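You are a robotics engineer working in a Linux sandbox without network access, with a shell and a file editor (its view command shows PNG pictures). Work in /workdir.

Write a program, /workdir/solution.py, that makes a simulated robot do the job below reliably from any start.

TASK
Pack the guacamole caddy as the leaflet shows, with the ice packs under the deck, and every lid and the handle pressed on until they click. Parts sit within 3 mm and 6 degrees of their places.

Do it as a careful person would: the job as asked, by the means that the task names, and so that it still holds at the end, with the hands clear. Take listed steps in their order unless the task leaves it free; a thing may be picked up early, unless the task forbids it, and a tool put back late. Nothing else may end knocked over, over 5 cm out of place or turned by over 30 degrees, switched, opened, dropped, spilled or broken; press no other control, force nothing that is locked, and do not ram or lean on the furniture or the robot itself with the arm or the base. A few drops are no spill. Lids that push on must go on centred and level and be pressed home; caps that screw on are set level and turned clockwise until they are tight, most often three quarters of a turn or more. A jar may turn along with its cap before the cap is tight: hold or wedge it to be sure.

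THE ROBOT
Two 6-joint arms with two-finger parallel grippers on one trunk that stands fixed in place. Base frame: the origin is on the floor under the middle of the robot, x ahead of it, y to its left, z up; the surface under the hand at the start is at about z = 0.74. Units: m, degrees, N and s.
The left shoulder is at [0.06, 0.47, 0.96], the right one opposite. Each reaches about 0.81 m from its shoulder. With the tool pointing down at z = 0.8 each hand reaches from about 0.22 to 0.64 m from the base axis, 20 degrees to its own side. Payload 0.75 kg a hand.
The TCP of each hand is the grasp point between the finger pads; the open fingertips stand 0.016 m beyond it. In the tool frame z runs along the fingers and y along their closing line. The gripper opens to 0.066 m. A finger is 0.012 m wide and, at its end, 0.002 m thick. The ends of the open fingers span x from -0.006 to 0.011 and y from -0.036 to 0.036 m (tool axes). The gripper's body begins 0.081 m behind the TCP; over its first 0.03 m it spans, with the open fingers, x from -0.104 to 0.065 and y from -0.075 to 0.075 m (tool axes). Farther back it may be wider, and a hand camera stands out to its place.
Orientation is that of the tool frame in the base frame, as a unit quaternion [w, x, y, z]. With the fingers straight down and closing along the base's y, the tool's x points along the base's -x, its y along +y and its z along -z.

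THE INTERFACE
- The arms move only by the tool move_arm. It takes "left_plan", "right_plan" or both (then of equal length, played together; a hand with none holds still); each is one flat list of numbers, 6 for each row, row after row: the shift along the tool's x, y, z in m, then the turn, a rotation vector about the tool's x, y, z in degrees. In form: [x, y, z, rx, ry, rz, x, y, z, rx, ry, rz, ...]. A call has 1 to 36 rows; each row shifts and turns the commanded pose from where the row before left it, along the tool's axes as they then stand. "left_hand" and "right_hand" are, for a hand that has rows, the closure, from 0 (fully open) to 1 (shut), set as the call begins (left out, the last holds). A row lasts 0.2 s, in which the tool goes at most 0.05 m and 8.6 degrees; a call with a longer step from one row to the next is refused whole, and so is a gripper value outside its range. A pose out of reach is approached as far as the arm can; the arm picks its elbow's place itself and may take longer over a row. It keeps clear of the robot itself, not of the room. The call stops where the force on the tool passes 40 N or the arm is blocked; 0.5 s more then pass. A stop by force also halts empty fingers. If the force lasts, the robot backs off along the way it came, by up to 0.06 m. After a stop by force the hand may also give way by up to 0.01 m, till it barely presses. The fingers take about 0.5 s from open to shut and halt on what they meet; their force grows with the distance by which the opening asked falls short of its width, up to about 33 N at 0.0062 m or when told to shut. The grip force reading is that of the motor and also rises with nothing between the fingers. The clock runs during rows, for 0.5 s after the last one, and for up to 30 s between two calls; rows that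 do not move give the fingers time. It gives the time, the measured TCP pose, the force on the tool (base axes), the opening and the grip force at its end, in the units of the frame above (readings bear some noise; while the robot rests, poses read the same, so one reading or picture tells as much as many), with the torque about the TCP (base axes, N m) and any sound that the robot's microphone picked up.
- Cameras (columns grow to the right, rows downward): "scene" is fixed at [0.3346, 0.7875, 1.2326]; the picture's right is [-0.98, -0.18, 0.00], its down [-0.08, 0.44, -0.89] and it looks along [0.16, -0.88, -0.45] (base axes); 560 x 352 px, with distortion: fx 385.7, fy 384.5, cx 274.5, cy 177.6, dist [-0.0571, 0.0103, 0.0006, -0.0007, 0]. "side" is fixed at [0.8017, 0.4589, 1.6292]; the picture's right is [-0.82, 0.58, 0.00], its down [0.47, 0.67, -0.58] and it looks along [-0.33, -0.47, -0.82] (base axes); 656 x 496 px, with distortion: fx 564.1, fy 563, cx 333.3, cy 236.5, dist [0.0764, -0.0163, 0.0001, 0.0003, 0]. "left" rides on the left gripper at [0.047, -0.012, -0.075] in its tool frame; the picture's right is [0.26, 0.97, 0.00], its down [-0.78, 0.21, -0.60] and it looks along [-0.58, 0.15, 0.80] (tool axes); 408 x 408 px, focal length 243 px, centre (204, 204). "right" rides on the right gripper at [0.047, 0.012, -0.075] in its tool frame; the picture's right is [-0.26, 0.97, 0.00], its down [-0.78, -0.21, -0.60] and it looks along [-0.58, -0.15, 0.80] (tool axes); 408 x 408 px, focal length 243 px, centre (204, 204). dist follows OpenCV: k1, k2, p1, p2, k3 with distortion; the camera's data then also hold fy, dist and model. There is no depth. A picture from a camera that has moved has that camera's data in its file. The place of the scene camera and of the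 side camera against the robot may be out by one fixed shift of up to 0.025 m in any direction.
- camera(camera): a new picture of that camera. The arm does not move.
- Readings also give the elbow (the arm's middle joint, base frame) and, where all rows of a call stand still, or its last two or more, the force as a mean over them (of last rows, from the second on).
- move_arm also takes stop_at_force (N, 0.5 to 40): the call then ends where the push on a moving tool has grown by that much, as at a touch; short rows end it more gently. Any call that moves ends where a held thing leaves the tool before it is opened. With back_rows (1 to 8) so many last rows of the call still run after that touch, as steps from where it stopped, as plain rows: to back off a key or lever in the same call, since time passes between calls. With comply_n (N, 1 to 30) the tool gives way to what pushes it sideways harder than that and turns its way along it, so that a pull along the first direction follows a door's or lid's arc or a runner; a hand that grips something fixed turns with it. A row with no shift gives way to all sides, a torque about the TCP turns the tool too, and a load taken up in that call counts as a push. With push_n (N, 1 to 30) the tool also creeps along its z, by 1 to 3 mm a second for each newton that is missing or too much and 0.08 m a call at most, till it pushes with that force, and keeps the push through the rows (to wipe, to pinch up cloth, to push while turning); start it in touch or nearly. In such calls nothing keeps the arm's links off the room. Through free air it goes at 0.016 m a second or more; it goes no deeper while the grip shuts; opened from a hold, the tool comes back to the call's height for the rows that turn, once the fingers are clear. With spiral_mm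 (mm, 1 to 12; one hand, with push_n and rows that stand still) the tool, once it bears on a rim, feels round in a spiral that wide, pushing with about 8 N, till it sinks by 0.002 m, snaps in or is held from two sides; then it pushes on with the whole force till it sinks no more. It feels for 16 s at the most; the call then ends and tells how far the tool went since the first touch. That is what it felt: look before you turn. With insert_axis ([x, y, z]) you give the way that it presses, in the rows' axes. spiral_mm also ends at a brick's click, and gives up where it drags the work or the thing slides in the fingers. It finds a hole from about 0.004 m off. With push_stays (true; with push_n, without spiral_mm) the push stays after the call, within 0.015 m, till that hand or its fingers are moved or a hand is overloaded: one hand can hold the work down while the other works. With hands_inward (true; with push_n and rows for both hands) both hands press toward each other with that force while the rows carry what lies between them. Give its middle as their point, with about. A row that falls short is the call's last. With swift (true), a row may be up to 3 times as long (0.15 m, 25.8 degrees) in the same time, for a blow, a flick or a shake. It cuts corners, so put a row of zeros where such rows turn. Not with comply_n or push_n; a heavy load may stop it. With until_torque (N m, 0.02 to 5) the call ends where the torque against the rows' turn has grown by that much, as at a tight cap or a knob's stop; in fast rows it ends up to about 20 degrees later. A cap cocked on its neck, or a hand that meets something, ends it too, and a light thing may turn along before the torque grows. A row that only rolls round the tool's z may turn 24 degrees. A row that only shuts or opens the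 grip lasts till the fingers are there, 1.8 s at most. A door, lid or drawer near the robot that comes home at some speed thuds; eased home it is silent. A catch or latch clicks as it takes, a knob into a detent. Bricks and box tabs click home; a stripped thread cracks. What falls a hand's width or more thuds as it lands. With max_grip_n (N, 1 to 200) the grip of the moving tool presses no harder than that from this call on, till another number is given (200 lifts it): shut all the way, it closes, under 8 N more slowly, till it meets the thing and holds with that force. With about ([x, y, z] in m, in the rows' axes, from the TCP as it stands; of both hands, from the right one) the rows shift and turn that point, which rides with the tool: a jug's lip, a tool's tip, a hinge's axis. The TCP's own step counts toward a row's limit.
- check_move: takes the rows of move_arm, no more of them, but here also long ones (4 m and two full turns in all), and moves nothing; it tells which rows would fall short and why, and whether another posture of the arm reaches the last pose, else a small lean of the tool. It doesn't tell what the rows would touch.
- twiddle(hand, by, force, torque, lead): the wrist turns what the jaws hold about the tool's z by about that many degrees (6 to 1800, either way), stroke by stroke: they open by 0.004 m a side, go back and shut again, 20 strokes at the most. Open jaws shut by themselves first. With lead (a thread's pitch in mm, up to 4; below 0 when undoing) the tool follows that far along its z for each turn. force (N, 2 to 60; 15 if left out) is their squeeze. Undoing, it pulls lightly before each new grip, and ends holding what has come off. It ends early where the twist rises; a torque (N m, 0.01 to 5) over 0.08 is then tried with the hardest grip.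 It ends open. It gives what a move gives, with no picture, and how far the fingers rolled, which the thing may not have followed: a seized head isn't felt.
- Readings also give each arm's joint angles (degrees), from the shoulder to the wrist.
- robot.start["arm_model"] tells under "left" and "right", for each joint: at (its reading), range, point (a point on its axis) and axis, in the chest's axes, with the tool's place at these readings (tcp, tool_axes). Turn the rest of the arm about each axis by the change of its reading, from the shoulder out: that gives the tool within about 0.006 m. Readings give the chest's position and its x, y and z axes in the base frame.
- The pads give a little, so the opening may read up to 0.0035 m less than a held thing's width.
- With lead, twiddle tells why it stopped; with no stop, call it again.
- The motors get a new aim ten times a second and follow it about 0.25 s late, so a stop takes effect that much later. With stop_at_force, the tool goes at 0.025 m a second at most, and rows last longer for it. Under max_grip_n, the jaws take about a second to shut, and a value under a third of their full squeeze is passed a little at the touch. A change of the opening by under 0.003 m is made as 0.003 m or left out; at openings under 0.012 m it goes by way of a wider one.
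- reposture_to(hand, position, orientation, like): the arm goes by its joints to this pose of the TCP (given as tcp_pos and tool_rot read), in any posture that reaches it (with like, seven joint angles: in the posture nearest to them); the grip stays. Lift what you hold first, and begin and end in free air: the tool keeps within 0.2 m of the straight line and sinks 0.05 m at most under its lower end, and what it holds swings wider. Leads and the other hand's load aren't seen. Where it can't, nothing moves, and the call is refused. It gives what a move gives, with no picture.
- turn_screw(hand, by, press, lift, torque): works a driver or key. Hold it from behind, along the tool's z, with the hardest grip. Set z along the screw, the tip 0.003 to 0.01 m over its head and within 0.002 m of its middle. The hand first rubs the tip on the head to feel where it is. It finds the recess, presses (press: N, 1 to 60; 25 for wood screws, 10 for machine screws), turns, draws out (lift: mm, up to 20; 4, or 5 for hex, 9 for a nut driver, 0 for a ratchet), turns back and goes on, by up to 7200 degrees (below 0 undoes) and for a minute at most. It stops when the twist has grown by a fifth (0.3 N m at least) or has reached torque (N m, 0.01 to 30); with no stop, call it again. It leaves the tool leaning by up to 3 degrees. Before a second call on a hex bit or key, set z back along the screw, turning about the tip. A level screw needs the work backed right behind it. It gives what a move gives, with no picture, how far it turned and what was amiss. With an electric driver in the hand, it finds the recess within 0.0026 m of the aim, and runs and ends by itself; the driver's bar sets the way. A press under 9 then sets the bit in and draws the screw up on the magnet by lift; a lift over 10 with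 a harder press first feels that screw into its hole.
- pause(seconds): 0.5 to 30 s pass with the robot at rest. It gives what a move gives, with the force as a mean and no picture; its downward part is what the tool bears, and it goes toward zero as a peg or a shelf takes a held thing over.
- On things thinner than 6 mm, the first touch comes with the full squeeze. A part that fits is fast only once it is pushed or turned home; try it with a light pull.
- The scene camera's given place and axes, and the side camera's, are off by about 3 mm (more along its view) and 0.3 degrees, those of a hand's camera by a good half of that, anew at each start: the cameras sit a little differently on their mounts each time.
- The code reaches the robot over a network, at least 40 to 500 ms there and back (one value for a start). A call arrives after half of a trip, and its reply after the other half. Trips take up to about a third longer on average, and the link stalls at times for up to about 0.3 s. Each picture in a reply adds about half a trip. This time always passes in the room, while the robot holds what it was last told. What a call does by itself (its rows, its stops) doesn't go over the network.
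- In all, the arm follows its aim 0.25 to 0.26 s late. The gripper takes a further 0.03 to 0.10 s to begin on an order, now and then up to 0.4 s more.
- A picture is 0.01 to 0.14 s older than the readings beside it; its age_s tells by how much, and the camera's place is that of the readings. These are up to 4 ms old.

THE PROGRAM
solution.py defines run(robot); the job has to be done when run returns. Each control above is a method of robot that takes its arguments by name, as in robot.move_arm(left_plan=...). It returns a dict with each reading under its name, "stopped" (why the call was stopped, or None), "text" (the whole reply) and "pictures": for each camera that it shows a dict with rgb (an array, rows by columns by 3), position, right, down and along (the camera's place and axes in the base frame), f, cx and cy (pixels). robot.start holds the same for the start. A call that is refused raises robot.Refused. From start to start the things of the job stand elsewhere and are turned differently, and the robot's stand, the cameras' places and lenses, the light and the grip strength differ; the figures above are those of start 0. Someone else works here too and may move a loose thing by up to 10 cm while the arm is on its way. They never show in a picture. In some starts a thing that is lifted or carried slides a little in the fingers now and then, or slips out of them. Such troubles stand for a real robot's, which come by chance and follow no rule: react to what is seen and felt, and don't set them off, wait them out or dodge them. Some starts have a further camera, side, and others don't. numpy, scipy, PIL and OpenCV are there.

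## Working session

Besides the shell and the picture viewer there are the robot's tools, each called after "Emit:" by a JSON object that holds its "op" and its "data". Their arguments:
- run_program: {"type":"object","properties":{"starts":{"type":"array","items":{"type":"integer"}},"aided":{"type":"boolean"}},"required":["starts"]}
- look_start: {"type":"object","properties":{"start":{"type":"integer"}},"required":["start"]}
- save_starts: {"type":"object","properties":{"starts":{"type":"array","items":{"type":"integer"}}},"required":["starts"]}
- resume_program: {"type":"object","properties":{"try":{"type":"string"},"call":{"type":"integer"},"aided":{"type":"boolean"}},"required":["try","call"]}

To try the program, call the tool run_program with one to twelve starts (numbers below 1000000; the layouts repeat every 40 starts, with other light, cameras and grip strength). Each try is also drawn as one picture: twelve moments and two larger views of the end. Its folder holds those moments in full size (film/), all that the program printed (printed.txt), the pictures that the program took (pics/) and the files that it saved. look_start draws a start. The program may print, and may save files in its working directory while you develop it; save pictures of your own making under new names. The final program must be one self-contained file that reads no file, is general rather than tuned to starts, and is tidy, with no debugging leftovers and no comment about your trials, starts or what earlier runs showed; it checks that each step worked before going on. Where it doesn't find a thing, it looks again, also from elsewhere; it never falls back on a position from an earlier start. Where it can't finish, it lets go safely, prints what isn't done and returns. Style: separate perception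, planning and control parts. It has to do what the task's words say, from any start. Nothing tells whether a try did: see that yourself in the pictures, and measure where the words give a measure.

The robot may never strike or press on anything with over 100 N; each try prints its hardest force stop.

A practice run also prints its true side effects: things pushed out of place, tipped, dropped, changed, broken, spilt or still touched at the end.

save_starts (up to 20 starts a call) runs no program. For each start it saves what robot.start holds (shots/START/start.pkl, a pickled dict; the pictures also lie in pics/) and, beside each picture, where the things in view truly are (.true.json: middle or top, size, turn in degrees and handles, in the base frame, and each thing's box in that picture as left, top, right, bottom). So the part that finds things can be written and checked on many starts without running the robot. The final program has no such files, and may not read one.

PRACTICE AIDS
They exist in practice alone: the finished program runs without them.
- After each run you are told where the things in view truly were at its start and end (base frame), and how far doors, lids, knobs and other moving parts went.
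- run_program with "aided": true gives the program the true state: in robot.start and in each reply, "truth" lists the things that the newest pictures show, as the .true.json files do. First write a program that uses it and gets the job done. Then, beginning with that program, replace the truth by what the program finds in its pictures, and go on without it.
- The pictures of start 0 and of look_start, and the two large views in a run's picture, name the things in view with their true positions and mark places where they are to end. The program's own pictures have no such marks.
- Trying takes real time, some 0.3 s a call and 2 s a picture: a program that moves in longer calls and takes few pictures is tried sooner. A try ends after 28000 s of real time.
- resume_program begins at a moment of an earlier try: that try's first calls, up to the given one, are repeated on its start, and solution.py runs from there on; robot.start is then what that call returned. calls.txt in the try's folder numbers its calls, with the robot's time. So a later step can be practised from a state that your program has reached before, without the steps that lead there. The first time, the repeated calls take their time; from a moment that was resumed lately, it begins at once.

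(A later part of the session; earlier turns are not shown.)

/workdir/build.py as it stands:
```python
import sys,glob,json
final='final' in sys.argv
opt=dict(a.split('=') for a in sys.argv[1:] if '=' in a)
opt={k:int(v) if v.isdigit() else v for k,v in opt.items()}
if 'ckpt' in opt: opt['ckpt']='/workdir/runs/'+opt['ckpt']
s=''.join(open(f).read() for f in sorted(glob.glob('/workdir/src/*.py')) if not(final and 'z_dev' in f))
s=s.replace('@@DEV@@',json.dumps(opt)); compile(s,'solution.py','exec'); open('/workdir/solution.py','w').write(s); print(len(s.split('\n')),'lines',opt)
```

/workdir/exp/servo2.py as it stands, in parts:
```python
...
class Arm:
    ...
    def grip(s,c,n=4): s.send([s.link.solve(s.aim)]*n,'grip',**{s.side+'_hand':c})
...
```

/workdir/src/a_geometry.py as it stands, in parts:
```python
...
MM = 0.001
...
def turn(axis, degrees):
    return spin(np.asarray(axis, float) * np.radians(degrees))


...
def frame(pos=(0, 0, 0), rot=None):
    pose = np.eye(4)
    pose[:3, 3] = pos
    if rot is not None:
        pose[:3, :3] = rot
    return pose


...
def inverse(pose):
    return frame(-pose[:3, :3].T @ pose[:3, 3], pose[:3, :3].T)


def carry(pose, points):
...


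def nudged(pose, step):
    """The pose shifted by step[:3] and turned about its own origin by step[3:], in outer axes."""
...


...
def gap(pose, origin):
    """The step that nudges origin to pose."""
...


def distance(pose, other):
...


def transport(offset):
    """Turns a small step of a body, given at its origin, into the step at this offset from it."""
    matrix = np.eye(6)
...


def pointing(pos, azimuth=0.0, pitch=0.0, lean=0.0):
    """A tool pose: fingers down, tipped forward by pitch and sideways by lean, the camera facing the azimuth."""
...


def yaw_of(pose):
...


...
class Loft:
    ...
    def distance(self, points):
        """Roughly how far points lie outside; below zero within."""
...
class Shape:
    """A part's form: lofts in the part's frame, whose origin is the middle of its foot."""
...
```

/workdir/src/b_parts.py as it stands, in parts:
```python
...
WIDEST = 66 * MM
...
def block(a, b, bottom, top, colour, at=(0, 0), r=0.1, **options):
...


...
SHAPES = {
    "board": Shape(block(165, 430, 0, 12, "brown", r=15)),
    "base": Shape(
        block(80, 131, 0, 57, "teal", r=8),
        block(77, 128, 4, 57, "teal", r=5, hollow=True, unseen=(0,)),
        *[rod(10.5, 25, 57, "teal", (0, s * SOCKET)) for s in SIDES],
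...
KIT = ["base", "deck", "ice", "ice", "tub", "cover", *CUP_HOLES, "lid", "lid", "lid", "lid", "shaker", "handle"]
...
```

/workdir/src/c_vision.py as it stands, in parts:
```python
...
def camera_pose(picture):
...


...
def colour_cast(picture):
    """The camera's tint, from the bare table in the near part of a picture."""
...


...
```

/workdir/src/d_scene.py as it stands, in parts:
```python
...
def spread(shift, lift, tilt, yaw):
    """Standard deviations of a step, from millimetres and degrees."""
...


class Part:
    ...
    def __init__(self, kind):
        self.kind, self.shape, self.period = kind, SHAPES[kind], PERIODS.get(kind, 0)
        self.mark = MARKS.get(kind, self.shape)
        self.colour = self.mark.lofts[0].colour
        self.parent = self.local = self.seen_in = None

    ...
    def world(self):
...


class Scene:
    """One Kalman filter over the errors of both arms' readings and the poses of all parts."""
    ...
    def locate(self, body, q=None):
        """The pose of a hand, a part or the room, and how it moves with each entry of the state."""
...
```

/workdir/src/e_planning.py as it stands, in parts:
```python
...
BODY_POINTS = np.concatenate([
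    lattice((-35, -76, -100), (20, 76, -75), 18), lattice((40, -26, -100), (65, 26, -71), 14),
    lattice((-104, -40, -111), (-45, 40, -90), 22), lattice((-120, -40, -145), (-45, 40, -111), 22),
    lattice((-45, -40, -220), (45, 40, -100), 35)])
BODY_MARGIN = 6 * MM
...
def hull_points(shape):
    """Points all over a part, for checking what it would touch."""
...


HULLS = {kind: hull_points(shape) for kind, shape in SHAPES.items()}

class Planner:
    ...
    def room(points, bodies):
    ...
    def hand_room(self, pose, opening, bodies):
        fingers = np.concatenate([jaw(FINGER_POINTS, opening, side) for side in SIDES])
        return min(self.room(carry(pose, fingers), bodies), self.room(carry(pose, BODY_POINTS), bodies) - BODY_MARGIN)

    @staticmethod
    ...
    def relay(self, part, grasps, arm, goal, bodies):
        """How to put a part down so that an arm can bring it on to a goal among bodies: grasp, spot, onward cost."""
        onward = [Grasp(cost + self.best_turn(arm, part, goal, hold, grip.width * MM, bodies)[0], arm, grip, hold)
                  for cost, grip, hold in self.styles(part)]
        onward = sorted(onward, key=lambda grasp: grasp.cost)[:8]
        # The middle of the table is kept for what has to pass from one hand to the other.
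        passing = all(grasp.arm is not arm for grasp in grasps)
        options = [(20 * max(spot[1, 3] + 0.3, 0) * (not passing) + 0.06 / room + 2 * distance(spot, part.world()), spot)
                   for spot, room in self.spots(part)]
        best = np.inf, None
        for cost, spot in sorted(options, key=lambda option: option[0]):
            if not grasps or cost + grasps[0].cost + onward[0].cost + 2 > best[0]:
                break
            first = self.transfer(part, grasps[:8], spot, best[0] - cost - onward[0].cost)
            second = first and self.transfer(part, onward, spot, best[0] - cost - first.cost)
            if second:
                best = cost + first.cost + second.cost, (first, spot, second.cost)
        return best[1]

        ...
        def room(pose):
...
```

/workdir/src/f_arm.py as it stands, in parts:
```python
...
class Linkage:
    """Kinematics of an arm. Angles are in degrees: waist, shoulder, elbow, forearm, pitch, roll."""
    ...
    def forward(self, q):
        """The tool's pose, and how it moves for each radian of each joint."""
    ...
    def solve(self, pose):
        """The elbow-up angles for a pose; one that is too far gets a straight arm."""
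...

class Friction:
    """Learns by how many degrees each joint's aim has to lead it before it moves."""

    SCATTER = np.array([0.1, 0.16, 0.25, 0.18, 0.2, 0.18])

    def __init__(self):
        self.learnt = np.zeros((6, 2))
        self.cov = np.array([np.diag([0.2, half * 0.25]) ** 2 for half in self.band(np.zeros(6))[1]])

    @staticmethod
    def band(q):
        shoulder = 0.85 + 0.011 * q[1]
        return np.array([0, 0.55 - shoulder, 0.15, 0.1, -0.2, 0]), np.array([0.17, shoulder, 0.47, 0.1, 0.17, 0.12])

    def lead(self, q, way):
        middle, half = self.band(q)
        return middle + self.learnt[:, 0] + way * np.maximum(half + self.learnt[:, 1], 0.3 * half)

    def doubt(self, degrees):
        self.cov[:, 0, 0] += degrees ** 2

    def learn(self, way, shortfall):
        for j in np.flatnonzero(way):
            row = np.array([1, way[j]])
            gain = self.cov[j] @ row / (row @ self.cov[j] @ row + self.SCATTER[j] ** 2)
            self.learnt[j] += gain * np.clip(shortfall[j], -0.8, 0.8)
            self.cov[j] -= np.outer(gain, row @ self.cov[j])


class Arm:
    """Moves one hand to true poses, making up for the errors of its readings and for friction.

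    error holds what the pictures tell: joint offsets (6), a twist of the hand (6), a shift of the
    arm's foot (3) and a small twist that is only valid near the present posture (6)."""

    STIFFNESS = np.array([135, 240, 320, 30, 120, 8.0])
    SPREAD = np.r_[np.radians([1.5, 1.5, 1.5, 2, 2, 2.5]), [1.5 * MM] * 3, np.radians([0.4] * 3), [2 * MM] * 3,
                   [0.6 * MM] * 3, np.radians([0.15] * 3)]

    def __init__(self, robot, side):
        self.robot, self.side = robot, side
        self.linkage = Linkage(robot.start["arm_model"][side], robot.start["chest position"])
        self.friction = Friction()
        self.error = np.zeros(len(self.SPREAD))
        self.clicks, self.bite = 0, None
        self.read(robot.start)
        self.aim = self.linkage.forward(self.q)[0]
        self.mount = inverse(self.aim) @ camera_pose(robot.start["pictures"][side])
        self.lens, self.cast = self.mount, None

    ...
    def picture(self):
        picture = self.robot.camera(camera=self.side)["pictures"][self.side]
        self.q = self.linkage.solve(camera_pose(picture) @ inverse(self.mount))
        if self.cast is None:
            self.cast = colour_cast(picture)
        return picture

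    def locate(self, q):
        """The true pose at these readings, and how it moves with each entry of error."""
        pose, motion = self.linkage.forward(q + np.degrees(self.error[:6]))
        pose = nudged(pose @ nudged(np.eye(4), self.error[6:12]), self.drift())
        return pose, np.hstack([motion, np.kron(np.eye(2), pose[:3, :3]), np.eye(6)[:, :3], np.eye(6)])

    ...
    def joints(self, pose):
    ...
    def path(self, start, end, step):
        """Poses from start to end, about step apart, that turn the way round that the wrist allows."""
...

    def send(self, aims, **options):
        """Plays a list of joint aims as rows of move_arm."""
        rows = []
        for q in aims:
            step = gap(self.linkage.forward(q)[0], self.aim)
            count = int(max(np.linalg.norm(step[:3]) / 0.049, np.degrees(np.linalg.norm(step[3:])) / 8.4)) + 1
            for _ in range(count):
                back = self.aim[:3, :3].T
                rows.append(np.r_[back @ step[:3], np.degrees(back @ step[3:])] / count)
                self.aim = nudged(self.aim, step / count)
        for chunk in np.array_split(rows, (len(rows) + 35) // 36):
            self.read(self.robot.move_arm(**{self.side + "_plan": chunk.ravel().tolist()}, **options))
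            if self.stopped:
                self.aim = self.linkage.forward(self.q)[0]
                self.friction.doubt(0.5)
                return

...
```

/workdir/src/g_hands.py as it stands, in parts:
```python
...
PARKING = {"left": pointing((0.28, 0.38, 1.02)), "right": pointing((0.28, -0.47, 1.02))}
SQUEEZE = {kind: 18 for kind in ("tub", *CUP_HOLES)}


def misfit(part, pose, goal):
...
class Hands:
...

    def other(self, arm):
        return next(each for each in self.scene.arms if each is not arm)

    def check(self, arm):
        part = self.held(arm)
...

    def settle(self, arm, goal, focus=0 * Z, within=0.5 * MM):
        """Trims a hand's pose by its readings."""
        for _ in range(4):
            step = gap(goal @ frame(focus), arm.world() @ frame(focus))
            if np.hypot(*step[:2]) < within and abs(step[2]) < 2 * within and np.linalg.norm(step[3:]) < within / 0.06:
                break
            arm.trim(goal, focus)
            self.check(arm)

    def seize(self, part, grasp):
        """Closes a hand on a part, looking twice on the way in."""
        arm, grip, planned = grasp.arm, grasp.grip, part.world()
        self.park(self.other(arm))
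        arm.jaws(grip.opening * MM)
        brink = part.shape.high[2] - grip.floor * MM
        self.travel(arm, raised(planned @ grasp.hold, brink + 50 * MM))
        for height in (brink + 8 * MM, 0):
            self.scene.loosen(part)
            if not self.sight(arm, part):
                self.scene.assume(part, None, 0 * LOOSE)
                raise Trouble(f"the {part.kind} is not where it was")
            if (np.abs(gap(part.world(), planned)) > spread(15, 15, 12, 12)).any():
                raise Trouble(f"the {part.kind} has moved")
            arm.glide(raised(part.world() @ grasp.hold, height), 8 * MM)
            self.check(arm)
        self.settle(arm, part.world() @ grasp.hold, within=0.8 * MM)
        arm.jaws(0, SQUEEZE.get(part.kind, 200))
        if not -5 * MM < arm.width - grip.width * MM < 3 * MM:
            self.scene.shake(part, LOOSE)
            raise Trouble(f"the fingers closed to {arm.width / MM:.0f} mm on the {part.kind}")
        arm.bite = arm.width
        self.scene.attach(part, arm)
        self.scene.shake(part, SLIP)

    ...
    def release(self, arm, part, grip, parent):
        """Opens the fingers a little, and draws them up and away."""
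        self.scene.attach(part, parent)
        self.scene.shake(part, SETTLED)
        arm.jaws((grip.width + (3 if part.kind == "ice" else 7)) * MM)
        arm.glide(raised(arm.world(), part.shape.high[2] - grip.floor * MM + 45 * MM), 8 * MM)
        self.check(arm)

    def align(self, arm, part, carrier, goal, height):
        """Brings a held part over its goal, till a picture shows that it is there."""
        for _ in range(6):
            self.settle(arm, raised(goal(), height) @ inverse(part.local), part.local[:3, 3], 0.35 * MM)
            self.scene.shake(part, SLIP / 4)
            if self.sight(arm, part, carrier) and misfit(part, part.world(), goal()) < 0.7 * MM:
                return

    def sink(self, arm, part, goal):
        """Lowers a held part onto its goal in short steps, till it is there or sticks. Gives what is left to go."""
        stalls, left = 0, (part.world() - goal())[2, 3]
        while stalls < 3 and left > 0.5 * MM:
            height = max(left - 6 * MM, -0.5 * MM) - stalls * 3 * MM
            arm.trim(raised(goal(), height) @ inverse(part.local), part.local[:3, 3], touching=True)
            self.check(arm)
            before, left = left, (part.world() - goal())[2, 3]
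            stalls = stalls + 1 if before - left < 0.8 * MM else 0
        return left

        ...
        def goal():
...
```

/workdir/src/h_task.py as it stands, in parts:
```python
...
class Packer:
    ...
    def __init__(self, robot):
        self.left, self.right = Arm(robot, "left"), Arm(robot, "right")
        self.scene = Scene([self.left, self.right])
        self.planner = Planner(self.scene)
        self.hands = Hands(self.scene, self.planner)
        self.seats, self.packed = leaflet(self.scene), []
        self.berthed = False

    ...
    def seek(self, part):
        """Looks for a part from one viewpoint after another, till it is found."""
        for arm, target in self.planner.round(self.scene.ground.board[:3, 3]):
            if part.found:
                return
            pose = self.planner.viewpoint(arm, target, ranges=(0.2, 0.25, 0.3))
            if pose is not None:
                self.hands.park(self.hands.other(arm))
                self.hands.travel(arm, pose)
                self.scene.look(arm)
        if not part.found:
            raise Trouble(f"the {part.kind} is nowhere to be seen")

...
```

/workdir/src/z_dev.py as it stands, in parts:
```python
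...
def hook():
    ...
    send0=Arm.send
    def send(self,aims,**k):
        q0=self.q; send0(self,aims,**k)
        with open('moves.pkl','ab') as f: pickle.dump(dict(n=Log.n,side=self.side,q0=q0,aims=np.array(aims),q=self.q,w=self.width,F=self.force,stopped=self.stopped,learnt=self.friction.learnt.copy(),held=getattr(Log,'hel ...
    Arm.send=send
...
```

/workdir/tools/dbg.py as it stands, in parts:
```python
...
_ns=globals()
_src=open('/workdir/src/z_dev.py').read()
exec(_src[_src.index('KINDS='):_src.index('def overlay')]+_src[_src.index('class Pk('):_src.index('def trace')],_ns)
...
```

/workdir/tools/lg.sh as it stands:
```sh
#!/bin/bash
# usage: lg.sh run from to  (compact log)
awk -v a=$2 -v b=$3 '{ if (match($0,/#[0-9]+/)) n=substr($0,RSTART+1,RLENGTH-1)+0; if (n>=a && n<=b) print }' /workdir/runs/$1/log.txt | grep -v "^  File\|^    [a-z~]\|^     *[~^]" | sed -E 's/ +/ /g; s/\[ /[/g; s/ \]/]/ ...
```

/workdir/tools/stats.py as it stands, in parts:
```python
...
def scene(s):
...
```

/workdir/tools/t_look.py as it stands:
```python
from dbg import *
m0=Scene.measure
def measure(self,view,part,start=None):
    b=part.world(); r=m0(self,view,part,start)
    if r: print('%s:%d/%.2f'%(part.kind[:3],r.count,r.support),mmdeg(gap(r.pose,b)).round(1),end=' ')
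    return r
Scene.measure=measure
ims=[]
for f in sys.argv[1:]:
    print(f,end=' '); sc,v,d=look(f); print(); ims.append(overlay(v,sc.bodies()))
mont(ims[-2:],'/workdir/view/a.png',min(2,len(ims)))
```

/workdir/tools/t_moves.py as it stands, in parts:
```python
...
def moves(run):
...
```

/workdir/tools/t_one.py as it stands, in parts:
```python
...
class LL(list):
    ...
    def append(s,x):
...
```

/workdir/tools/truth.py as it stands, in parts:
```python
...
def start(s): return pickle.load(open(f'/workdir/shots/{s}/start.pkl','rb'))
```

```bash
cd /workdir && python - <<'E'
p='src/f_arm.py'; s=open(p).read()
a=s.index('class Friction:'); b=s.index('class Arm:')
s=s[:a]+'''class Friction:
    """Learns by how many degrees each joint's aim has to lead it before it moves.

    The unknowns are the error of the pose believed to be commanded (6), each joint's bias (6) and half its
    dead band (6), how the shoulder's bias and band grow as it leans out (2), and the weight carried (1)."""

    STIFFNESS = np.array([135, 240, 320, 30, 120, 8.0])
    SCATTER = np.array([0.07, 0.13, 0.18, 0.11, 0.15, 0.14])
    PIVOT = np.array([0.35, 0, 1.0])

    def __init__(self, linkage):
        self.linkage = linkage
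        self.state = np.r_[np.zeros(6), 0, -0.6, 0, 0.1, -0.3, 0, 0.12, 0.8, 0.35, 0.08, 0.13, 0.08, -0.7, 0.5, 0]
        self.cov = np.diag(np.r_[spread(3, 4, 0.6, 0.3), 0.1, 0.4, 0.3, 0.25, 0.3, 0.1,
                                 0.04, 0.3, 0.1, 0.04, 0.05, 0.04, 0.3, 0.3, 0] ** 2)

    def terms(self, q, way):
        pose, motion = self.linkage.forward(q)
        lean = np.eye(6)[1] * q[1] / 50
        return np.c_[np.degrees(np.linalg.solve(motion, transport(pose[:3, 3] - self.PIVOT))), np.eye(6),
                     np.diag(way), lean, lean * way, np.degrees(motion[2] / self.STIFFNESS)]

    def lead(self, q, way):
        return self.terms(q, way) @ self.state

    def doubt(self, entries, deviations):
        self.cov[entries, entries] += np.square(deviations)

    def weigh(self, newtons):
        """Starts anew on the weight carried, from a guess."""
        self.state[-1], self.cov[-1], self.cov[:, -1] = newtons, 0, 0
        self.doubt(-1, 0.6 * newtons)

    def learn(self, q, way, shortfall, aim):
        """Takes in by how much the joints that moved fell short, and gives the commanded pose, corrected."""
        rows = self.terms(q, way)[way != 0]
        expected = rows @ self.cov @ rows.T + np.diag(self.SCATTER[way != 0] ** 2)
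        limit = 2.5 * np.sqrt(np.diag(expected))
        gain = self.cov @ rows.T @ np.linalg.inv(expected)
        self.state += gain @ np.clip(shortfall[way != 0], -limit, limit)
        self.cov -= gain @ rows @ self.cov
        aim = nudged(aim, -transport(aim[:3, 3] - self.PIVOT) @ self.state[:6])
        self.state[:6] = 0
        return aim


'''+s[b:]
s=s.replace('''    STIFFNESS = np.array([135, 240, 320, 30, 120, 8.0])
    SPREAD''','''    SPREAD''')
a=s.index('        self.friction = Friction()'); b=s.index('    def locate(self, q)')
s=s[:a]+'''        self.friction = Friction(self.linkage)
        self.error = np.zeros(len(self.SPREAD))
        self.clicks, self.stopped, self.bite, self.peer = 0, None, None, None
        self.read(robot.start)
        hand = self.linkage.forward(self.q)[0]
        self.aim = pointing(hand[:3, 3] + 7 * MM * Z, yaw_of(hand @ frame(rot=turn(Y, 180))))
        self.mount = inverse(hand) @ camera_pose(robot.start["pictures"][side])
        self.lens, self.cast = self.mount, None

    def read(self, reply):
        q = np.array(reply[self.side + "_joint angles"])[Linkage.USED] * self.linkage.signs
        pose, motion = self.linkage.forward(q)
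        shift = np.radians(motion[:3])
        miss = reply[self.side + "_tcp_pos"] - pose[:3, 3]
        self.q = q + shift.T @ np.linalg.solve(shift @ shift.T + 1e-5 * np.eye(3), miss)
        self.width = reply[self.side + "_gripper_width"]
        self.force = np.array(reply[self.side + "_ft_force"])

    def move(self, rows, **options):
        reply = self.robot.move_arm(**{self.side + "_plan": np.ravel(rows).tolist()}, **options)
        self.read(reply)
        self.peer.read(reply)
        self.stopped = reply["stopped"]
        self.clicks += "click" in reply["text"]
        if self.stopped or "out of reach" in reply["text"]:
            self.aim = self.linkage.forward(self.q)[0]
            self.friction.doubt(np.arange(6), spread(5, 8, 1, 0.5))
            return False
        return True

    def picture(self):
        reply = self.robot.camera(camera=self.side)
        picture = reply["pictures"][self.side]
        self.q = self.linkage.solve(camera_pose(picture) @ inverse(self.mount))
        self.peer.read(reply)
        if self.cast is None:
            self.cast = colour_cast(picture)
        return picture

'''+s[b:]
a=s.index('    def send(self')
s=s[:a]+'''    def send(self, aims):
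        """Plays a list of joint aims as rows of move_arm; False if they weren't all reached."""
        rows, aim = [], self.aim
        for q in aims:
            step = gap(self.linkage.forward(q)[0], aim)
            count = int(max(np.linalg.norm(step[:3]) / 0.049, np.degrees(np.linalg.norm(step[3:])) / 8.4)) + 1
            for _ in range(count):
                rows.append(np.r_[step[:3] @ aim[:3, :3], np.degrees(step[3:] @ aim[:3, :3])] / count)
                aim = nudged(aim, step / count)
        self.aim = aim
        return all(self.move(chunk) for chunk in np.array_split(rows, (len(rows) + 35) // 36))

    def drive(self, track, touching=False):
        """Takes the joints along a track, each aim leading by its friction, and then lets them rest."""
        way, held, ways = np.zeros(6), self.q, []
        for q in track:
            moving = np.abs(q - held) > 0.03
            way, held = np.where(moving, np.sign(q - held), way), np.where(moving, q, held)
            ways.append(way)
        aims = [q + self.friction.lead(q, w) for q, w in zip([self.q, *track], [ways[0], *ways])]
        rest = track[-1] + self.friction.lead(track[-1], way * [0.6, 0.5, 0.5, 1, 1, 1])
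        self.friction.doubt(np.arange(6, 12), 0.02 + min(0.002 * np.abs(track[-1] - self.q).max(), 0.08))
        if self.send(aims + [aims[-1], rest]) and not touching:
            self.aim = self.friction.learn(track[-1], way, track[-1] - self.q, self.aim)

    def follow(self, poses, touching=False):
        """Goes through the poses, easing into the last."""
        track = [self.joints(pose) for pose in poses]
        last = track[-1] - ([self.q] + track)[-2]
        if np.abs(last).max() > 1.5:
            track[-1:] = [track[-1] - last * share for share in (0.4, 0.1, 0)]
        self.drive(track, touching)

    def glide(self, goal, step=0.02):
        self.follow(self.path(self.world(), goal, step))

    def trim(self, goal, focus, size, touching=False):
        """A short move that brings something of this size, at a point in the tool's frame, to where it is at the goal.

        As each joint that moves adds an error of its own, only those are used that do more good than harm."""
        pose, motion = self.locate(self.q)
        weigh = transport(pose[:3, :3] @ focus) * np.array([1, 1, 0.5, size, size, size])[:, None]
        effect, wanted = weigh @ np.radians(motion[:, :6]), weigh @ gap(goal, pose)
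        noise, options = np.square(0.6 * Friction.SCATTER * effect).sum(0), []
        for used in product((0, 1), repeat=6):
            change = np.linalg.lstsq(effect * used, wanted, rcond=None)[0]
            options.append((np.square(effect @ change - wanted).sum() + noise @ used, change))
        change = min(options, key=lambda option: option[0])[1]
        count = int(distance(goal, pose) / (6 * MM)) + 1
        self.drive([self.q + change * (k + 1) / count for k in range(count)], touching)

    def press(self, newtons, point):
        """Pushes straight down through a point of the base frame for a moment, then lets off."""
        pose, motion = self.locate(self.q)
        torque = -(transport(point - pose[:3, 3]) @ motion[:, :6])[2]
        touch = self.q + self.friction.lead(self.q, np.clip(torque / 0.03, -1, 1))
        aims = [touch + np.degrees(torque * newtons * share / Friction.STIFFNESS)
                for share in (0, 0.25, 0.5, 0.75, 1, 1, 1, 0.5)]
        self.send(aims + [self.q + self.friction.lead(self.q, np.zeros(6))])

    def jaws(self, opening, squeeze=200):
        closure = float(np.clip(1 - opening / WIDEST, 0, 1))
        self.move(np.zeros(6), max_grip_n=squeeze, **{self.side + "_hand": closure})
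'''
open(p,'w').write(s)

p='src/b_parts.py'; s=open(p).read()
s=s.replace('''    "base": Shape(
''','''    "stand": Shape(block(160, 900, 500, 920, "black")),
    "base": Shape(
''')
open(p,'w').write(s)
p='src/e_planning.py'; s=open(p).read()
s=s.replace('''        return min(self.room(carry(pose, fingers), bodies), self.room(carry(pose, BODY_POINTS), bodies) - BODY_MARGIN)''','''        return min(self.room(carry(pose, fingers), bodies),
                   self.room(carry(pose, BODY_POINTS), [*bodies, (SHAPES["stand"], np.eye(4))]) - BODY_MARGIN)''')
s=s.replace("HULLS = {kind: hull_points(shape) for kind, shape in SHAPES.items()}","HULLS = {kind: hull_points(SHAPES[kind]) for kind in KIT}")
open(p,'w').write(s)

p='src/g_hands.py'; s=open(p).read()
a=s.index('    def settle('); b=s.index('    def seize(')
s=s[:a]+'''    def settle(self, arm, goal, focus, size, within):
        """Trims a hand's pose by its readings."""
        for _ in range(4):
            step = gap(goal @ frame(focus), arm.world() @ frame(focus))
            if np.linalg.norm(step * [1, 1, 0.5, size / 2, size / 2, size]) < within:
                break
            arm.trim(goal, focus, size)
            self.check(arm)

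'''+s[b:]
s=s.replace("self.settle(arm, part.world() @ grasp.hold, within=0.8 * MM)","self.settle(arm, part.world() @ grasp.hold, 0 * Z, 0.03, 1.2 * MM)")
s=s.replace("part.local[:3, 3], 0.35 * MM)","part.local[:3, 3], part.size, 0.5 * MM)")
s=s.replace("part.local[:3, 3], touching=True)","part.local[:3, 3], part.size, True)")
s=s.replace('''        arm.bite = arm.width
''','''        arm.bite = arm.width
        arm.friction.weigh(WEIGHTS.get(part.kind, 0.5))
''')
s=s.replace('''        arm.jaws((grip.width + (3''','''        arm.friction.weigh(0)
        arm.jaws((grip.width + (3''')
s=s.replace('''CUP_HOLES)}
''','''CUP_HOLES)}
WEIGHTS = {"ice": 1.2, "deck": 1.8, "tub": 2.5, "handle": 1.2}
''',1)
s=s.replace('''        return next(each for each in self.scene.arms if each is not arm)''','''        return arm.peer''')
s=s.replace('''    def other(self, arm):
        return arm.peer

''','').replace("self.other(arm)","arm.peer")
open(p,'w').write(s)
p='src/h_task.py'; s=open(p).read()
s=s.replace("self.hands.other(arm)","arm.peer").replace('''        self.scene = Scene(''','''        self.left.peer, self.right.peer = self.right, self.left
        self.scene = Scene(''')
open(p,'w').write(s)
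p='src/d_scene.py'; s=open(p).read()
s=s.replace('''        self.colour = self.mark''','''        self.size = self.shape.high[1]
        self.colour = self.mark''')
open(p,'w').write(s)
p='src/z_dev.py'; s=open(p).read()
s=s.replace("def send(self,aims,**k):\n        q0=self.q; send0(self,aims,**k)","def send(self,aims):\n        q0=self.q; r=send0(self,aims)")
s=s.replace("learnt=self.friction.learnt.copy(),held=getattr(Log,'held',None)),f)","state=self.friction.state.copy(),held=getattr(Log,'held',None)),f)\n        return r")
open(p,'w').write(s)
E
cd tools; (timeout 500 python t_plan.py 0 3 & timeout 500 python t_plan.py 11 18; wait)
```

```text
11 9s base[-0.11 -0.02] 20 0.616 tub>r5/3[ 0.36 -0.37] cover>r0/2[ 0.36 -0.25] r5/9 ice>l0/2[0.33 0.02] ice:r5/6 ice>l16/5[ 0.33 -0.07] ice:r15/8 deck>l35/10[0.38 0.08] dec:r15/9 tub:r10/7 red:r20/7 FAIL-relay-purple FAIL-purple gre:r15/6 yel:r39/9 cov:r10/5 lid:r15/5 lid:r15/4 lid:r0/3 lid:r0/4 sha:r15/5 han:r18/4
0 12s base[-0.11 -0.03] 20 0.594 tub>r5/3[ 0.3  -0.31] cover>r0/3[ 0.3  -0.52] r0/8 ice>l0/3[ 0.27 -0.01] ice:r5/6 ice>l0/3[0.27 0.02] ice:r10/7 deck>l10/8[0.29 0.02] dec:r10/7 tub:r7/7 red:r10/5 pur:r30/8 gre:r5/7 yel:r25/7 cov:r10/5 lid:r10/5 lid:r10/4 lid:r0/4 lid:r10/5 sha:r5/4 han:r10/3
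18 8s base[-0.1 -0. ] 30 0.575 tub>r0/2[ 0.3  -0.37] r0/8 ice>l0/2[ 0.27 -0.01] ice:r0/6 ice:r11/9 deck>l30/11[0.29 0.08] dec:r15/8 tub:r0/5 red:r5/5 pur:r25/7 gre:r0/5 yel:r25/7 cov:r0/4 lid:r5/3 lid:r5/4 lid:r0/2 lid:r0/2 sha:r0/3 han:r10/3
3 13s base[-0.11 -0.02] 30 0.635 tub>l11/4[ 0.3  -0.07] cover>r0/3[ 0.33 -0.31] r10/9 ice>l0/2[0.27 0.08] ice:r15/7 ice>l0/3[0.3  0.11] ice:r21/8 FAIL-relay-deck FAIL-deck tub:r15/7 red:r20/7 pur:r35/9 gre:r5/5 yel:r25/7 cov:r20/6 lid:r20/5 lid:r20/5 lid:r5/3 lid:r0/4 sha:r15/5 han:r20/3
```

```bash
cd /workdir && sed -i 's/options = \[(20 \* max(spot/options = [(40 * max(spot/' src/e_planning.py && python build.py
```

```text
1755 lines {}
```

Emit:
{"op": "run_program", "data": {"starts": [0,18], "aided": true}}

```text
start 0: the program ran to its end; ended at 3 s after 2 calls; force stops 0; side effects: none; picture: runs/014_start0/film.png
truly, at the start (base frame, m): blue ice pack middle [0.489, 0.295, 0.761], turned -26.0 degrees; blue ice pack middle [0.465, 0.118, 0.761], turned -20.0 degrees; white cup deck middle [0.65, 0.195, 0.765], turned -90.0 degrees; guacamole tub middle [0.459, -0.057, 0.777], turned 67.0 degrees; red tomato cup middle [0.63, -0.305, 0.777], turned -90.0 degrees; purple onion cup middle [0.712, -0.305, 0.777], turned -90.0 degrees; green cilantro cup middle [0.648, -0.418, 0.777], turned 2.0 degrees; yellow corn cup middle [0.712, -0.39, 0.777], turned -90.0 degrees; orange chili shaker middle [0.59, -0.455, 0.8], turned -90.0 degrees; green tub cover middle [0.472, -0.178, 0.764], turned 0.0 degrees; white cup lid middle [0.546, -0.305, 0.764], turned -90.0 degrees; white cup lid middle [0.546, -0.392, 0.764], turned -90.0 degrees; white cup lid middle [0.416, -0.299, 0.761],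 turned 38.0 degrees; white cup lid middle [0.414, -0.433, 0.761], turned -99.0 degrees; carrying handle middle [0.59, -0.508, 0.825], turned 0.0 degrees; teal caddy base middle [0.62, -0.1, 0.78], turned -90.0 degrees
truly, at the end (base frame, m): blue ice pack middle [0.489, 0.295, 0.761], turned -26.0 degrees; blue ice pack middle [0.465, 0.118, 0.761], turned -20.0 degrees; white cup deck middle [0.65, 0.195, 0.765], turned -90.0 degrees; guacamole tub middle [0.459, -0.057, 0.777], turned 67.0 degrees; red tomato cup middle [0.63, -0.305, 0.777], turned -90.0 degrees; purple onion cup middle [0.712, -0.305, 0.777], turned -90.0 degrees; green cilantro cup middle [0.648, -0.418, 0.777], turned 2.0 degrees; yellow corn cup middle [0.712, -0.39, 0.777], turned -90.0 degrees; orange chili shaker middle [0.59, -0.455, 0.8], turned -90.0 degrees; green tub cover middle [0.472, -0.178, 0.764], turned 0.0 degrees; white cup lid middle [0.546, -0.305, 0.764], turned -90.0 degrees; white cup lid middle [0.546, -0.392, 0.764], turned -90.0 degrees; white cup lid middle [0.416, -0.299, 0.761], turned 38.0 degrees; white cup lid middle [0.414, -0.433, 0.761], turned -99.0 degrees; carrying handle middle [0.59, -0.508, 0.825], turned 0.0 degrees; teal caddy base middle [0.62, -0.1, 0.78], turned -90.0 degrees
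ile "solution.py", line 1703, in picture
    p=pic0(self); Log.pics+=1; Log.pic=p; return p
  File "solution.py", line 1234, in picture
    self.peer.read(reply)
    ~~~~~~~~~~~~~~^^^^^^^
  File "solution.py", line 1210, in read
    q = np.array(reply[self.side + "_joint angles"])[Linkage.USED] * self.linkage.signs
                 ~~~~~^^^^^^^^^^^^^^^^^^^^^^^^^^^^^
KeyError: 'right_joint angles'

calls 2 pics 0 t 2.3 real 3 cpu 0

start 18: the program ran to its end; ended at 2 s after 2 calls; force stops 0; side effects: none; picture: runs/014_start18/film.png
truly, at the start (base frame, m): blue ice pack middle [0.496, 0.271, 0.749], turned -82.0 degrees; blue ice pack middle [0.421, 0.04, 0.76], turned -106.0 degrees; white cup deck middle [0.65, 0.095, 0.765], turned -90.0 degrees; guacamole tub middle [0.472, -0.122, 0.777], turned 0.0 degrees; red tomato cup middle [0.63, -0.405, 0.777], turned -90.0 degrees; purple onion cup middle [0.712, -0.405, 0.777], turned -90.0 degrees; green cilantro cup middle [0.63, -0.49, 0.777], turned -90.0 degrees; yellow corn cup middle [0.712, -0.49, 0.777], turned -90.0 degrees; orange chili shaker middle [0.59, -0.555, 0.8], turned -90.0 degrees; green tub cover middle [0.422, -0.286, 0.764], turned -146.0 degrees; white cup lid middle [0.546, -0.405, 0.764], turned -90.0 degrees; white cup lid middle [0.546, -0.492, 0.764], turned -90.0 degrees; white cup lid middle [0.459, -0.405, 0.764], turned -90.0 degrees; white cup lid middle [0.476, -0.48, 0.764], turned -88.0 degrees; carrying handle middle [0.59, -0.608, 0.825], turned 0.0 degrees; long walnut board middle [0.59, -0.2, 0.758], turned -90.0 degrees
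truly, at the end (base frame, m): blue ice pack middle [0.496, 0.271, 0.749], turned -82.0 degrees; blue ice pack middle [0.421, 0.04, 0.76], turned -106.0 degrees; white cup deck middle [0.65, 0.095, 0.765], turned -90.0 degrees; guacamole tub middle [0.472, -0.122, 0.777], turned 0.0 degrees; red tomato cup middle [0.63, -0.405, 0.777], turned -90.0 degrees; purple onion cup middle [0.712, -0.405, 0.777], turned -90.0 degrees; green cilantro cup middle [0.63, -0.49, 0.777], turned -90.0 degrees; yellow corn cup middle [0.712, -0.49, 0.777], turned -90.0 degrees; orange chili shaker middle [0.59, -0.555, 0.8], turned -90.0 degrees; green tub cover middle [0.422, -0.286, 0.764], turned -146.0 degrees; white cup lid middle [0.546, -0.405, 0.764], turned -90.0 degrees; white cup lid middle [0.546, -0.492, 0.764], turned -90.0 degrees; white cup lid middle [0.459, -0.405, 0.764], turned -90.0 degrees; white cup lid middle [0.476, -0.48, 0.764], turned -88.0 degrees; carrying handle middle [0.59, -0.608, 0.825], turned 0.0 degrees; long walnut board middle [0.59, -0.2, 0.758], turned -90.0 degrees
ile "solution.py", line 1703, in picture
    p=pic0(self); Log.pics+=1; Log.pic=p; return p
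  File "solution.py", line 1234, in picture
    self.peer.read(reply)
    ~~~~~~~~~~~~~~^^^^^^^
  File "solution.py", line 1210, in read
    q = np.array(reply[self.side + "_joint angles"])[Linkage.USED] * self.linkage.signs
                 ~~~~~^^^^^^^^^^^^^^^^^^^^^^^^^^^^^
KeyError: 'right_joint angles'

calls 2 pics 0 t 2.2 real 3 cpu 0
```

```bash
cd /workdir && python - <<'E'
p='src/f_arm.py'; s=open(p).read()
s=s.replace('''        reply = self.robot.camera(camera=self.side)
        picture = reply["pictures"][self.side]
        self.q = self.linkage.solve(camera_pose(picture) @ inverse(self.mount))
        self.peer.read(reply)
''','''        picture = self.robot.camera(camera=self.side)["pictures"][self.side]
        self.q = self.linkage.solve(camera_pose(picture) @ inverse(self.mount))
''')
open(p,'w').write(s)
E
python build.py
```

```text
1753 lines {}
```

Emit:
{"op": "run_program", "data": {"starts": [0], "aided": true}}

```text
start 0: the program ran to its end; ended at 130 s after 66 calls; force stops 0; side effects: none; picture: runs/015_start0/film.png
truly, at the start (base frame, m): blue ice pack middle [0.489, 0.295, 0.761], turned -26.0 degrees; blue ice pack middle [0.465, 0.118, 0.761], turned -20.0 degrees; white cup deck middle [0.65, 0.195, 0.765], turned -90.0 degrees; guacamole tub middle [0.459, -0.057, 0.777], turned 67.0 degrees; red tomato cup middle [0.63, -0.305, 0.777], turned -90.0 degrees; purple onion cup middle [0.712, -0.305, 0.777], turned -90.0 degrees; green cilantro cup middle [0.648, -0.418, 0.777], turned 2.0 degrees; yellow corn cup middle [0.712, -0.39, 0.777], turned -90.0 degrees; orange chili shaker middle [0.59, -0.455, 0.8], turned -90.0 degrees; green tub cover middle [0.472, -0.178, 0.764], turned 0.0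 degrees; white cup lid middle [0.546, -0.305, 0.764], turned -90.0 degrees; white cup lid middle [0.546, -0.392, 0.764], turned -90.0 degrees; white cup lid middle [0.416, -0.299, 0.761], turned 38.0 degrees; white cup lid middle [0.414, -0.433, 0.761], turned -99.0 degrees; carrying handle middle [0.59, -0.508, 0.825], turned 0.0 degrees; teal caddy base middle [0.62, -0.1, 0.78], turned -90.0 degrees
truly, at the end (base frame, m): blue ice pack middle [0.489, 0.295, 0.761], turned -26.0 degrees; blue ice pack middle [0.465, 0.118, 0.761], turned -20.0 degrees; white cup deck middle [0.65, 0.195, 0.765], turned -90.0 degrees; guacamole tub middle [0.265, -0.308, 0.765], turned 120.0 degrees; red tomato cup middle [0.63, -0.305, 0.777], turned -90.0 degrees; purple onion cup middle [0.712, -0.305, 0.777], turned -90.0 degrees; green cilantro cup middle [0.648, -0.418, 0.777], turned 2.0 degrees; yellow corn cup middle [0.712, -0.39, 0.777], turned -90.0 degrees; orange chili shaker middle [0.59, -0.455, 0.8], turned -90.0 degrees; green tub cover middle [0.327, -0.521, 0.752], turned -150.0 degrees; white cup lid middle [0.546, -0.305, 0.764], turned -90.0 degrees; white cup lid middle [0.546, -0.392, 0.764], turned -90.0 degrees; white cup lid middle [0.416, -0.299, 0.761], turned 38.0 degrees; white cup lid middle [0.414, -0.433, 0.761], turned -99.0 degrees; carrying handle middle [0.59, -0.508, 0.825], turned 0.0 degrees; long walnut board middle [0.59, -0.1, 0.758], turned -90.0 degrees
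#66 TROUBLE the base is not where it was
raw(base, grasp, berth)
    ~~~~~~~~~~~~~~~^^^^^^^^^^^^^^^^^^^^
  File "solution.py", line 1664, in g
    try: r=f(self,*a,**k)
           ~^^^^^^^^^^^^^
  File "solution.py", line 1493, in draw
    self.seize(base, grasp)
    ~~~~~~~~~~^^^^^^^^^^^^^
  File "solution.py", line 1407, in seize
    raise Trouble(f"the {part.kind} is not where it was")
<run_path>.Trouble: the base is not where it was

calls 66 pics 20 t 129.8 real 147 cpu 11
```

```bash
cd /workdir; tools/lg.sh 015_start0 0 66 130 | grep -v "jaws\|^ err\|travel"; cd tools; python t_look.py 015_start0/look066.pkl
```

```text
== call 0 t 0 packed 0 cpu 0.4
 #1 follow moved [-88.7 9.5 35.9] err [1.6 -0.4 -2.1 0.1 0 -0.1] F [1.7 -5.3 1.2] w 65.9
 #3 follow moved [166.4 1.8 -47.6] err [-1.7 1.4 -0.1 0 0.4 0.2] F [-4.1 4.2 -2.4] w 65.9
 #5 follow moved [51.6 209.8 0.6] err [0 1.1 0 -0.3 -0.2 0.1] F [4.6 -2.7 1.7] w 65.9
 #7 follow moved [-220 60.2 52.] err [0.4 1. 1.7 0 -0.4 -0.1] F [3. -1.2 0.9] w 65.9
 #9 follow moved [-167.4 -156. 37.4] err [0.4 1.1 -4.1 0.2 0 -0.1] F [3.1 0.2 1.8] w 65.9
 #11 follow moved [219.8 -9.5 -44.9] err [-0.2 1.3 0.7 0.1 0.2 0.2] F [-1.8 -0.1 -0.9] w 65.9
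 #13 follow moved [-19.5 257.4 -2.3] err [0.3 -1.3 -1.9 -0.3 0.1 -0.1] F [-1.1 -1. -1.2] w 65.9
 #15 follow moved [-199.5 1.8 50.6] err [0.7 0.4 -1.3 0.2 0 0.2] F [1.8 3.1 1.4] w 65.9
survey missing []
== call 16 t 26.0 packed 0 cpu 4.7
#16 t26 take tub right(0, 0)/h90/p5/c2.9
 #18 follow moved [204.2 138.4 -180.4] err [-0.5 -0.1 -0.6 0.1 0 0.1] F [2.1 1.9 1.2] w 65.9
 #19 look right bas:312/0.85 tub:129/0.91 cov:55/0.89 red:44/0.84 pur:38/0.86 yel:34/0.85
 #20 follow moved [-2.4 -0.3 -40.1] err [-1.5 0.1 0.4 -0.2 -0.1 -0.1] F [0.5 1. 1.4] w 65.9
 #21 look right bas:296/0.85 tub:154/0.91 cov:35/0.86 red:28/0.86 pur:12/0.95
 #22 follow moved [0.1 0.6 -24.1] err [-0.6 1. 1.3 0.1 -0.3 0.2] F [0.7 1.9 1.2] w 65.9
 #23 trim moved [-0.1 -1.7 -3.9] err [-0.7 -0.7 -2.6 -0.3 -0.1 -0.2] F [3. 3.9 0.3] w 65.9
 #24 trim moved [1.1 0.6 3.7] err [0.4 -0.1 1.1 -0.1 -0.2 -0.1] F [0.8 0.2 -0.7] w 65.9
 #26 follow moved [1.3 0.8 45.1] err [1.3 0.8 0.1 0.1 -0.1 -0.1] F [5.9 6.9 -2.9] w 54.6
 #27 look right bas:202/0.86 tub:140/0.92 cov:29/0.91 red:14/0.88 pur:34/0.89 yel:18/0.87 inhand[-0.8 0.6 1.4 -0.6 -1. -0.2]
#27 t51 put tub right(0, 0)/h90/p5/c2.9 seat[270 -310 740]
 #28 follow moved [-193.8 -249.2 -22.7] err [1.9 1.4 2.3 0.3 -0.6 -0.5] F [1.9 1.5 -2.5] w 54.6
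 #29 look right bas:109/0.83 tub:139/0.92 cov:69/0.88 red:23/0.88 lid:43/0.89 lid:67/0.85 inhand[0.7 0.6 -1.1 0.8 1.3 0]
 #29 t55 sink right tub 
 #30 trim moved [2. 0.4 -4.5] err [2.5 1.7 1.5 0.1 -0.1 0.1] F [0.7 0.1 -1.9] w 54.6
 #31 trim moved [-1.3 -1.2 -5.7] err [0.5 0 0.3 -0.4 0.6 0.2] F [-1.3 -1.3 -3.1] w 54.6
 #32 trim moved [1. 0.4 -5.5] err [2.2 1. 0.4 0.3 -0.1 0.2] F [0.9 0.5 -0.9] w 54.6
 #33 trim moved [-1.7 -1.3 -6.] err [-0.3 -0.9 0.1 -0.3 0.7 0.1] F [-2.2 -1.4 -1.3] w 54.6
 #34 trim moved [0.7 0.5 -5.3] err [0.5 -0.4 0.7 -0.4 0.7 0] F [-1.1 -0.9 -1.5] w 54.6
 #35 trim moved [0.5 0.6 -5.8] err [1.5 0.9 0.1 0.3 0.1 0.2] F [0.8 0 -1.1] w 54.6
 -> sink 0.0004555
 #35 t66 release right tub 
 #37 follow moved [0.4 -1.4 61.8] err [0.4 -1.4 -0.2 -0.1 0.1 -0.4] F [0.5 0.3 -0.6] w 61.6
 #38 look right bas:228/0.85 tub:125/0.92 cov:77/0.86 red:47/0.86 pur:13/0.89 lid:50/0.90 lid:82/0.80
== call 38 t 70.6 packed 0 cpu 7.6
#38 t71 take cover right(0, 0)/h90/p0/c2.6
 #40 follow moved [202.1 131.1 -15.4] err [-0.2 -3.8 -2. -0.3 0.4 -0.1] F [-1.5 -1.5 0.1] w 35.5
 #41 look right bas:169/0.76 dec:115/0.91 ice:43/0.73 ice:29/0.91 cov:136/0.92
 #42 follow moved [1.3 2.1 -39.] err [0.5 0.8 1.2 0.2 -0.2 0.1] F [0.9 1.2 0.7] w 35.5
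 #43 look right bas:130/0.81 dec:17/0.91 ice:41/0.79 ice:12/0.63 cov:141/0.91
 #44 follow moved [1.1 0.7 -20.5] err [0.7 0.5 0.1 -0.1 0.1 0] F [-0.6 -1.3 1.3] w 35.5
 #46 follow moved [-0.3 -0.5 45.7] err [-0.3 -0.5 0.7 0 -0.2 0] F [0.2 0.5 -0.4] w 12.9
 #47 look right bas:91/0.75 cov:92/0.92 inhand[-0.4 -1.1 0 -0.3 -0.1 0]
#47 t87 put cover right(0, 0)/h90/p0/c2.6 seat[330 -520 740]
 #49 follow moved [-143. -347.2 -28.2] err [2.9 -1. 0.2 0.3 -0.4 -0.2] F [0.6 1.2 0.2] w 12.9
 #50 look right cov:91/0.92 inhand[0.2 -0.1 0 0 -0.1 0.1]
 #50 t97 sink right cover 
 #51 trim moved [-2.5 0.6 -6.3] err [0.2 -0.8 -0.3 0.1 0.6 0.2] F [-2.8 -0.1 0.5] w 12.9
 #52 trim moved [0.7 0.2 -5.7] err [0.8 -0.6 0.3 0.2 0.7 0.1] F [-2. -0.9 -0.4] w 12.9
 #53 trim moved [1.1 0.3 -5.7] err [2.4 -0.3 0.3 0 -0.2 -0.1] F [1.7 0.1 0.4] w 12.9
 #54 trim moved [-1.7 0.7 -5.8] err [0.4 0.4 0.2 0.3 0.3 0.3] F [-2.6 1.1 0.1] w 12.9
 #55 trim moved [1.5 -0.6 -4.7] err [2. -0.1 1.3 0.2 0.1 0.3] F [-2.3 0.6 1.8] w 12.9
 #56 trim moved [-0.1 -0.2 0] err [1.7 -0.3 1.9 0.2 0.5 0.4] F [-2.1 -0.1 1.2] w 12.9
 #57 trim moved [2. -0.6 -0.7] err [4.1 -1. 4.1 0 -0.4 0.3] F [-3.6 -0.8 19.4] w 12.9
 #58 trim moved [0.3 0 -0.1] err [4.4 -1. 7. 0.2 -0.4 0.4] F [-6.6 1.1 21.7] w 12.9
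 -> sink 0.0005145
 #58 t111 release right cover 
 #60 follow moved [-0.1 -0.4 56.3] err [-0.1 -0.4 -0.7 0 0 0.1] F [0.4 -0.9 -2.] w 19.9
 #61 look right cov:110/0.93
== call 61 t 117.1 packed 0 cpu 10.1
#61 t117 draw base right(-78.5, -80)/h90/p0/c8.1 [504.8 -129.4 752.]/az20/p0
 #63 follow moved [209.3 347.6 52.6] err [-1. -0.7 2.3 -0.1 0.1 0] F [-5.4 -2.7 -0.4] w 25.7
 #64 look right bas:401/0.82 dec:176/0.91
 #65 follow moved [0.7 -1. -46.] err [-2.1 -0.3 -1.3 -0.2 0.2 0] F [-4.9 -2.5 -0.5] w 25.7
 #66 look right dec:130/0.91
 recover base False [0 0 0 0 0 0]
TROUBLE the base is not where it was
Traceback (most recent call last):
<run_path>.Trouble: the base is not where it was

015_start0/look066.pkl dec:130/0.91 [-0.1  0.  -0.  -0.  -0.  -0. ] 
```

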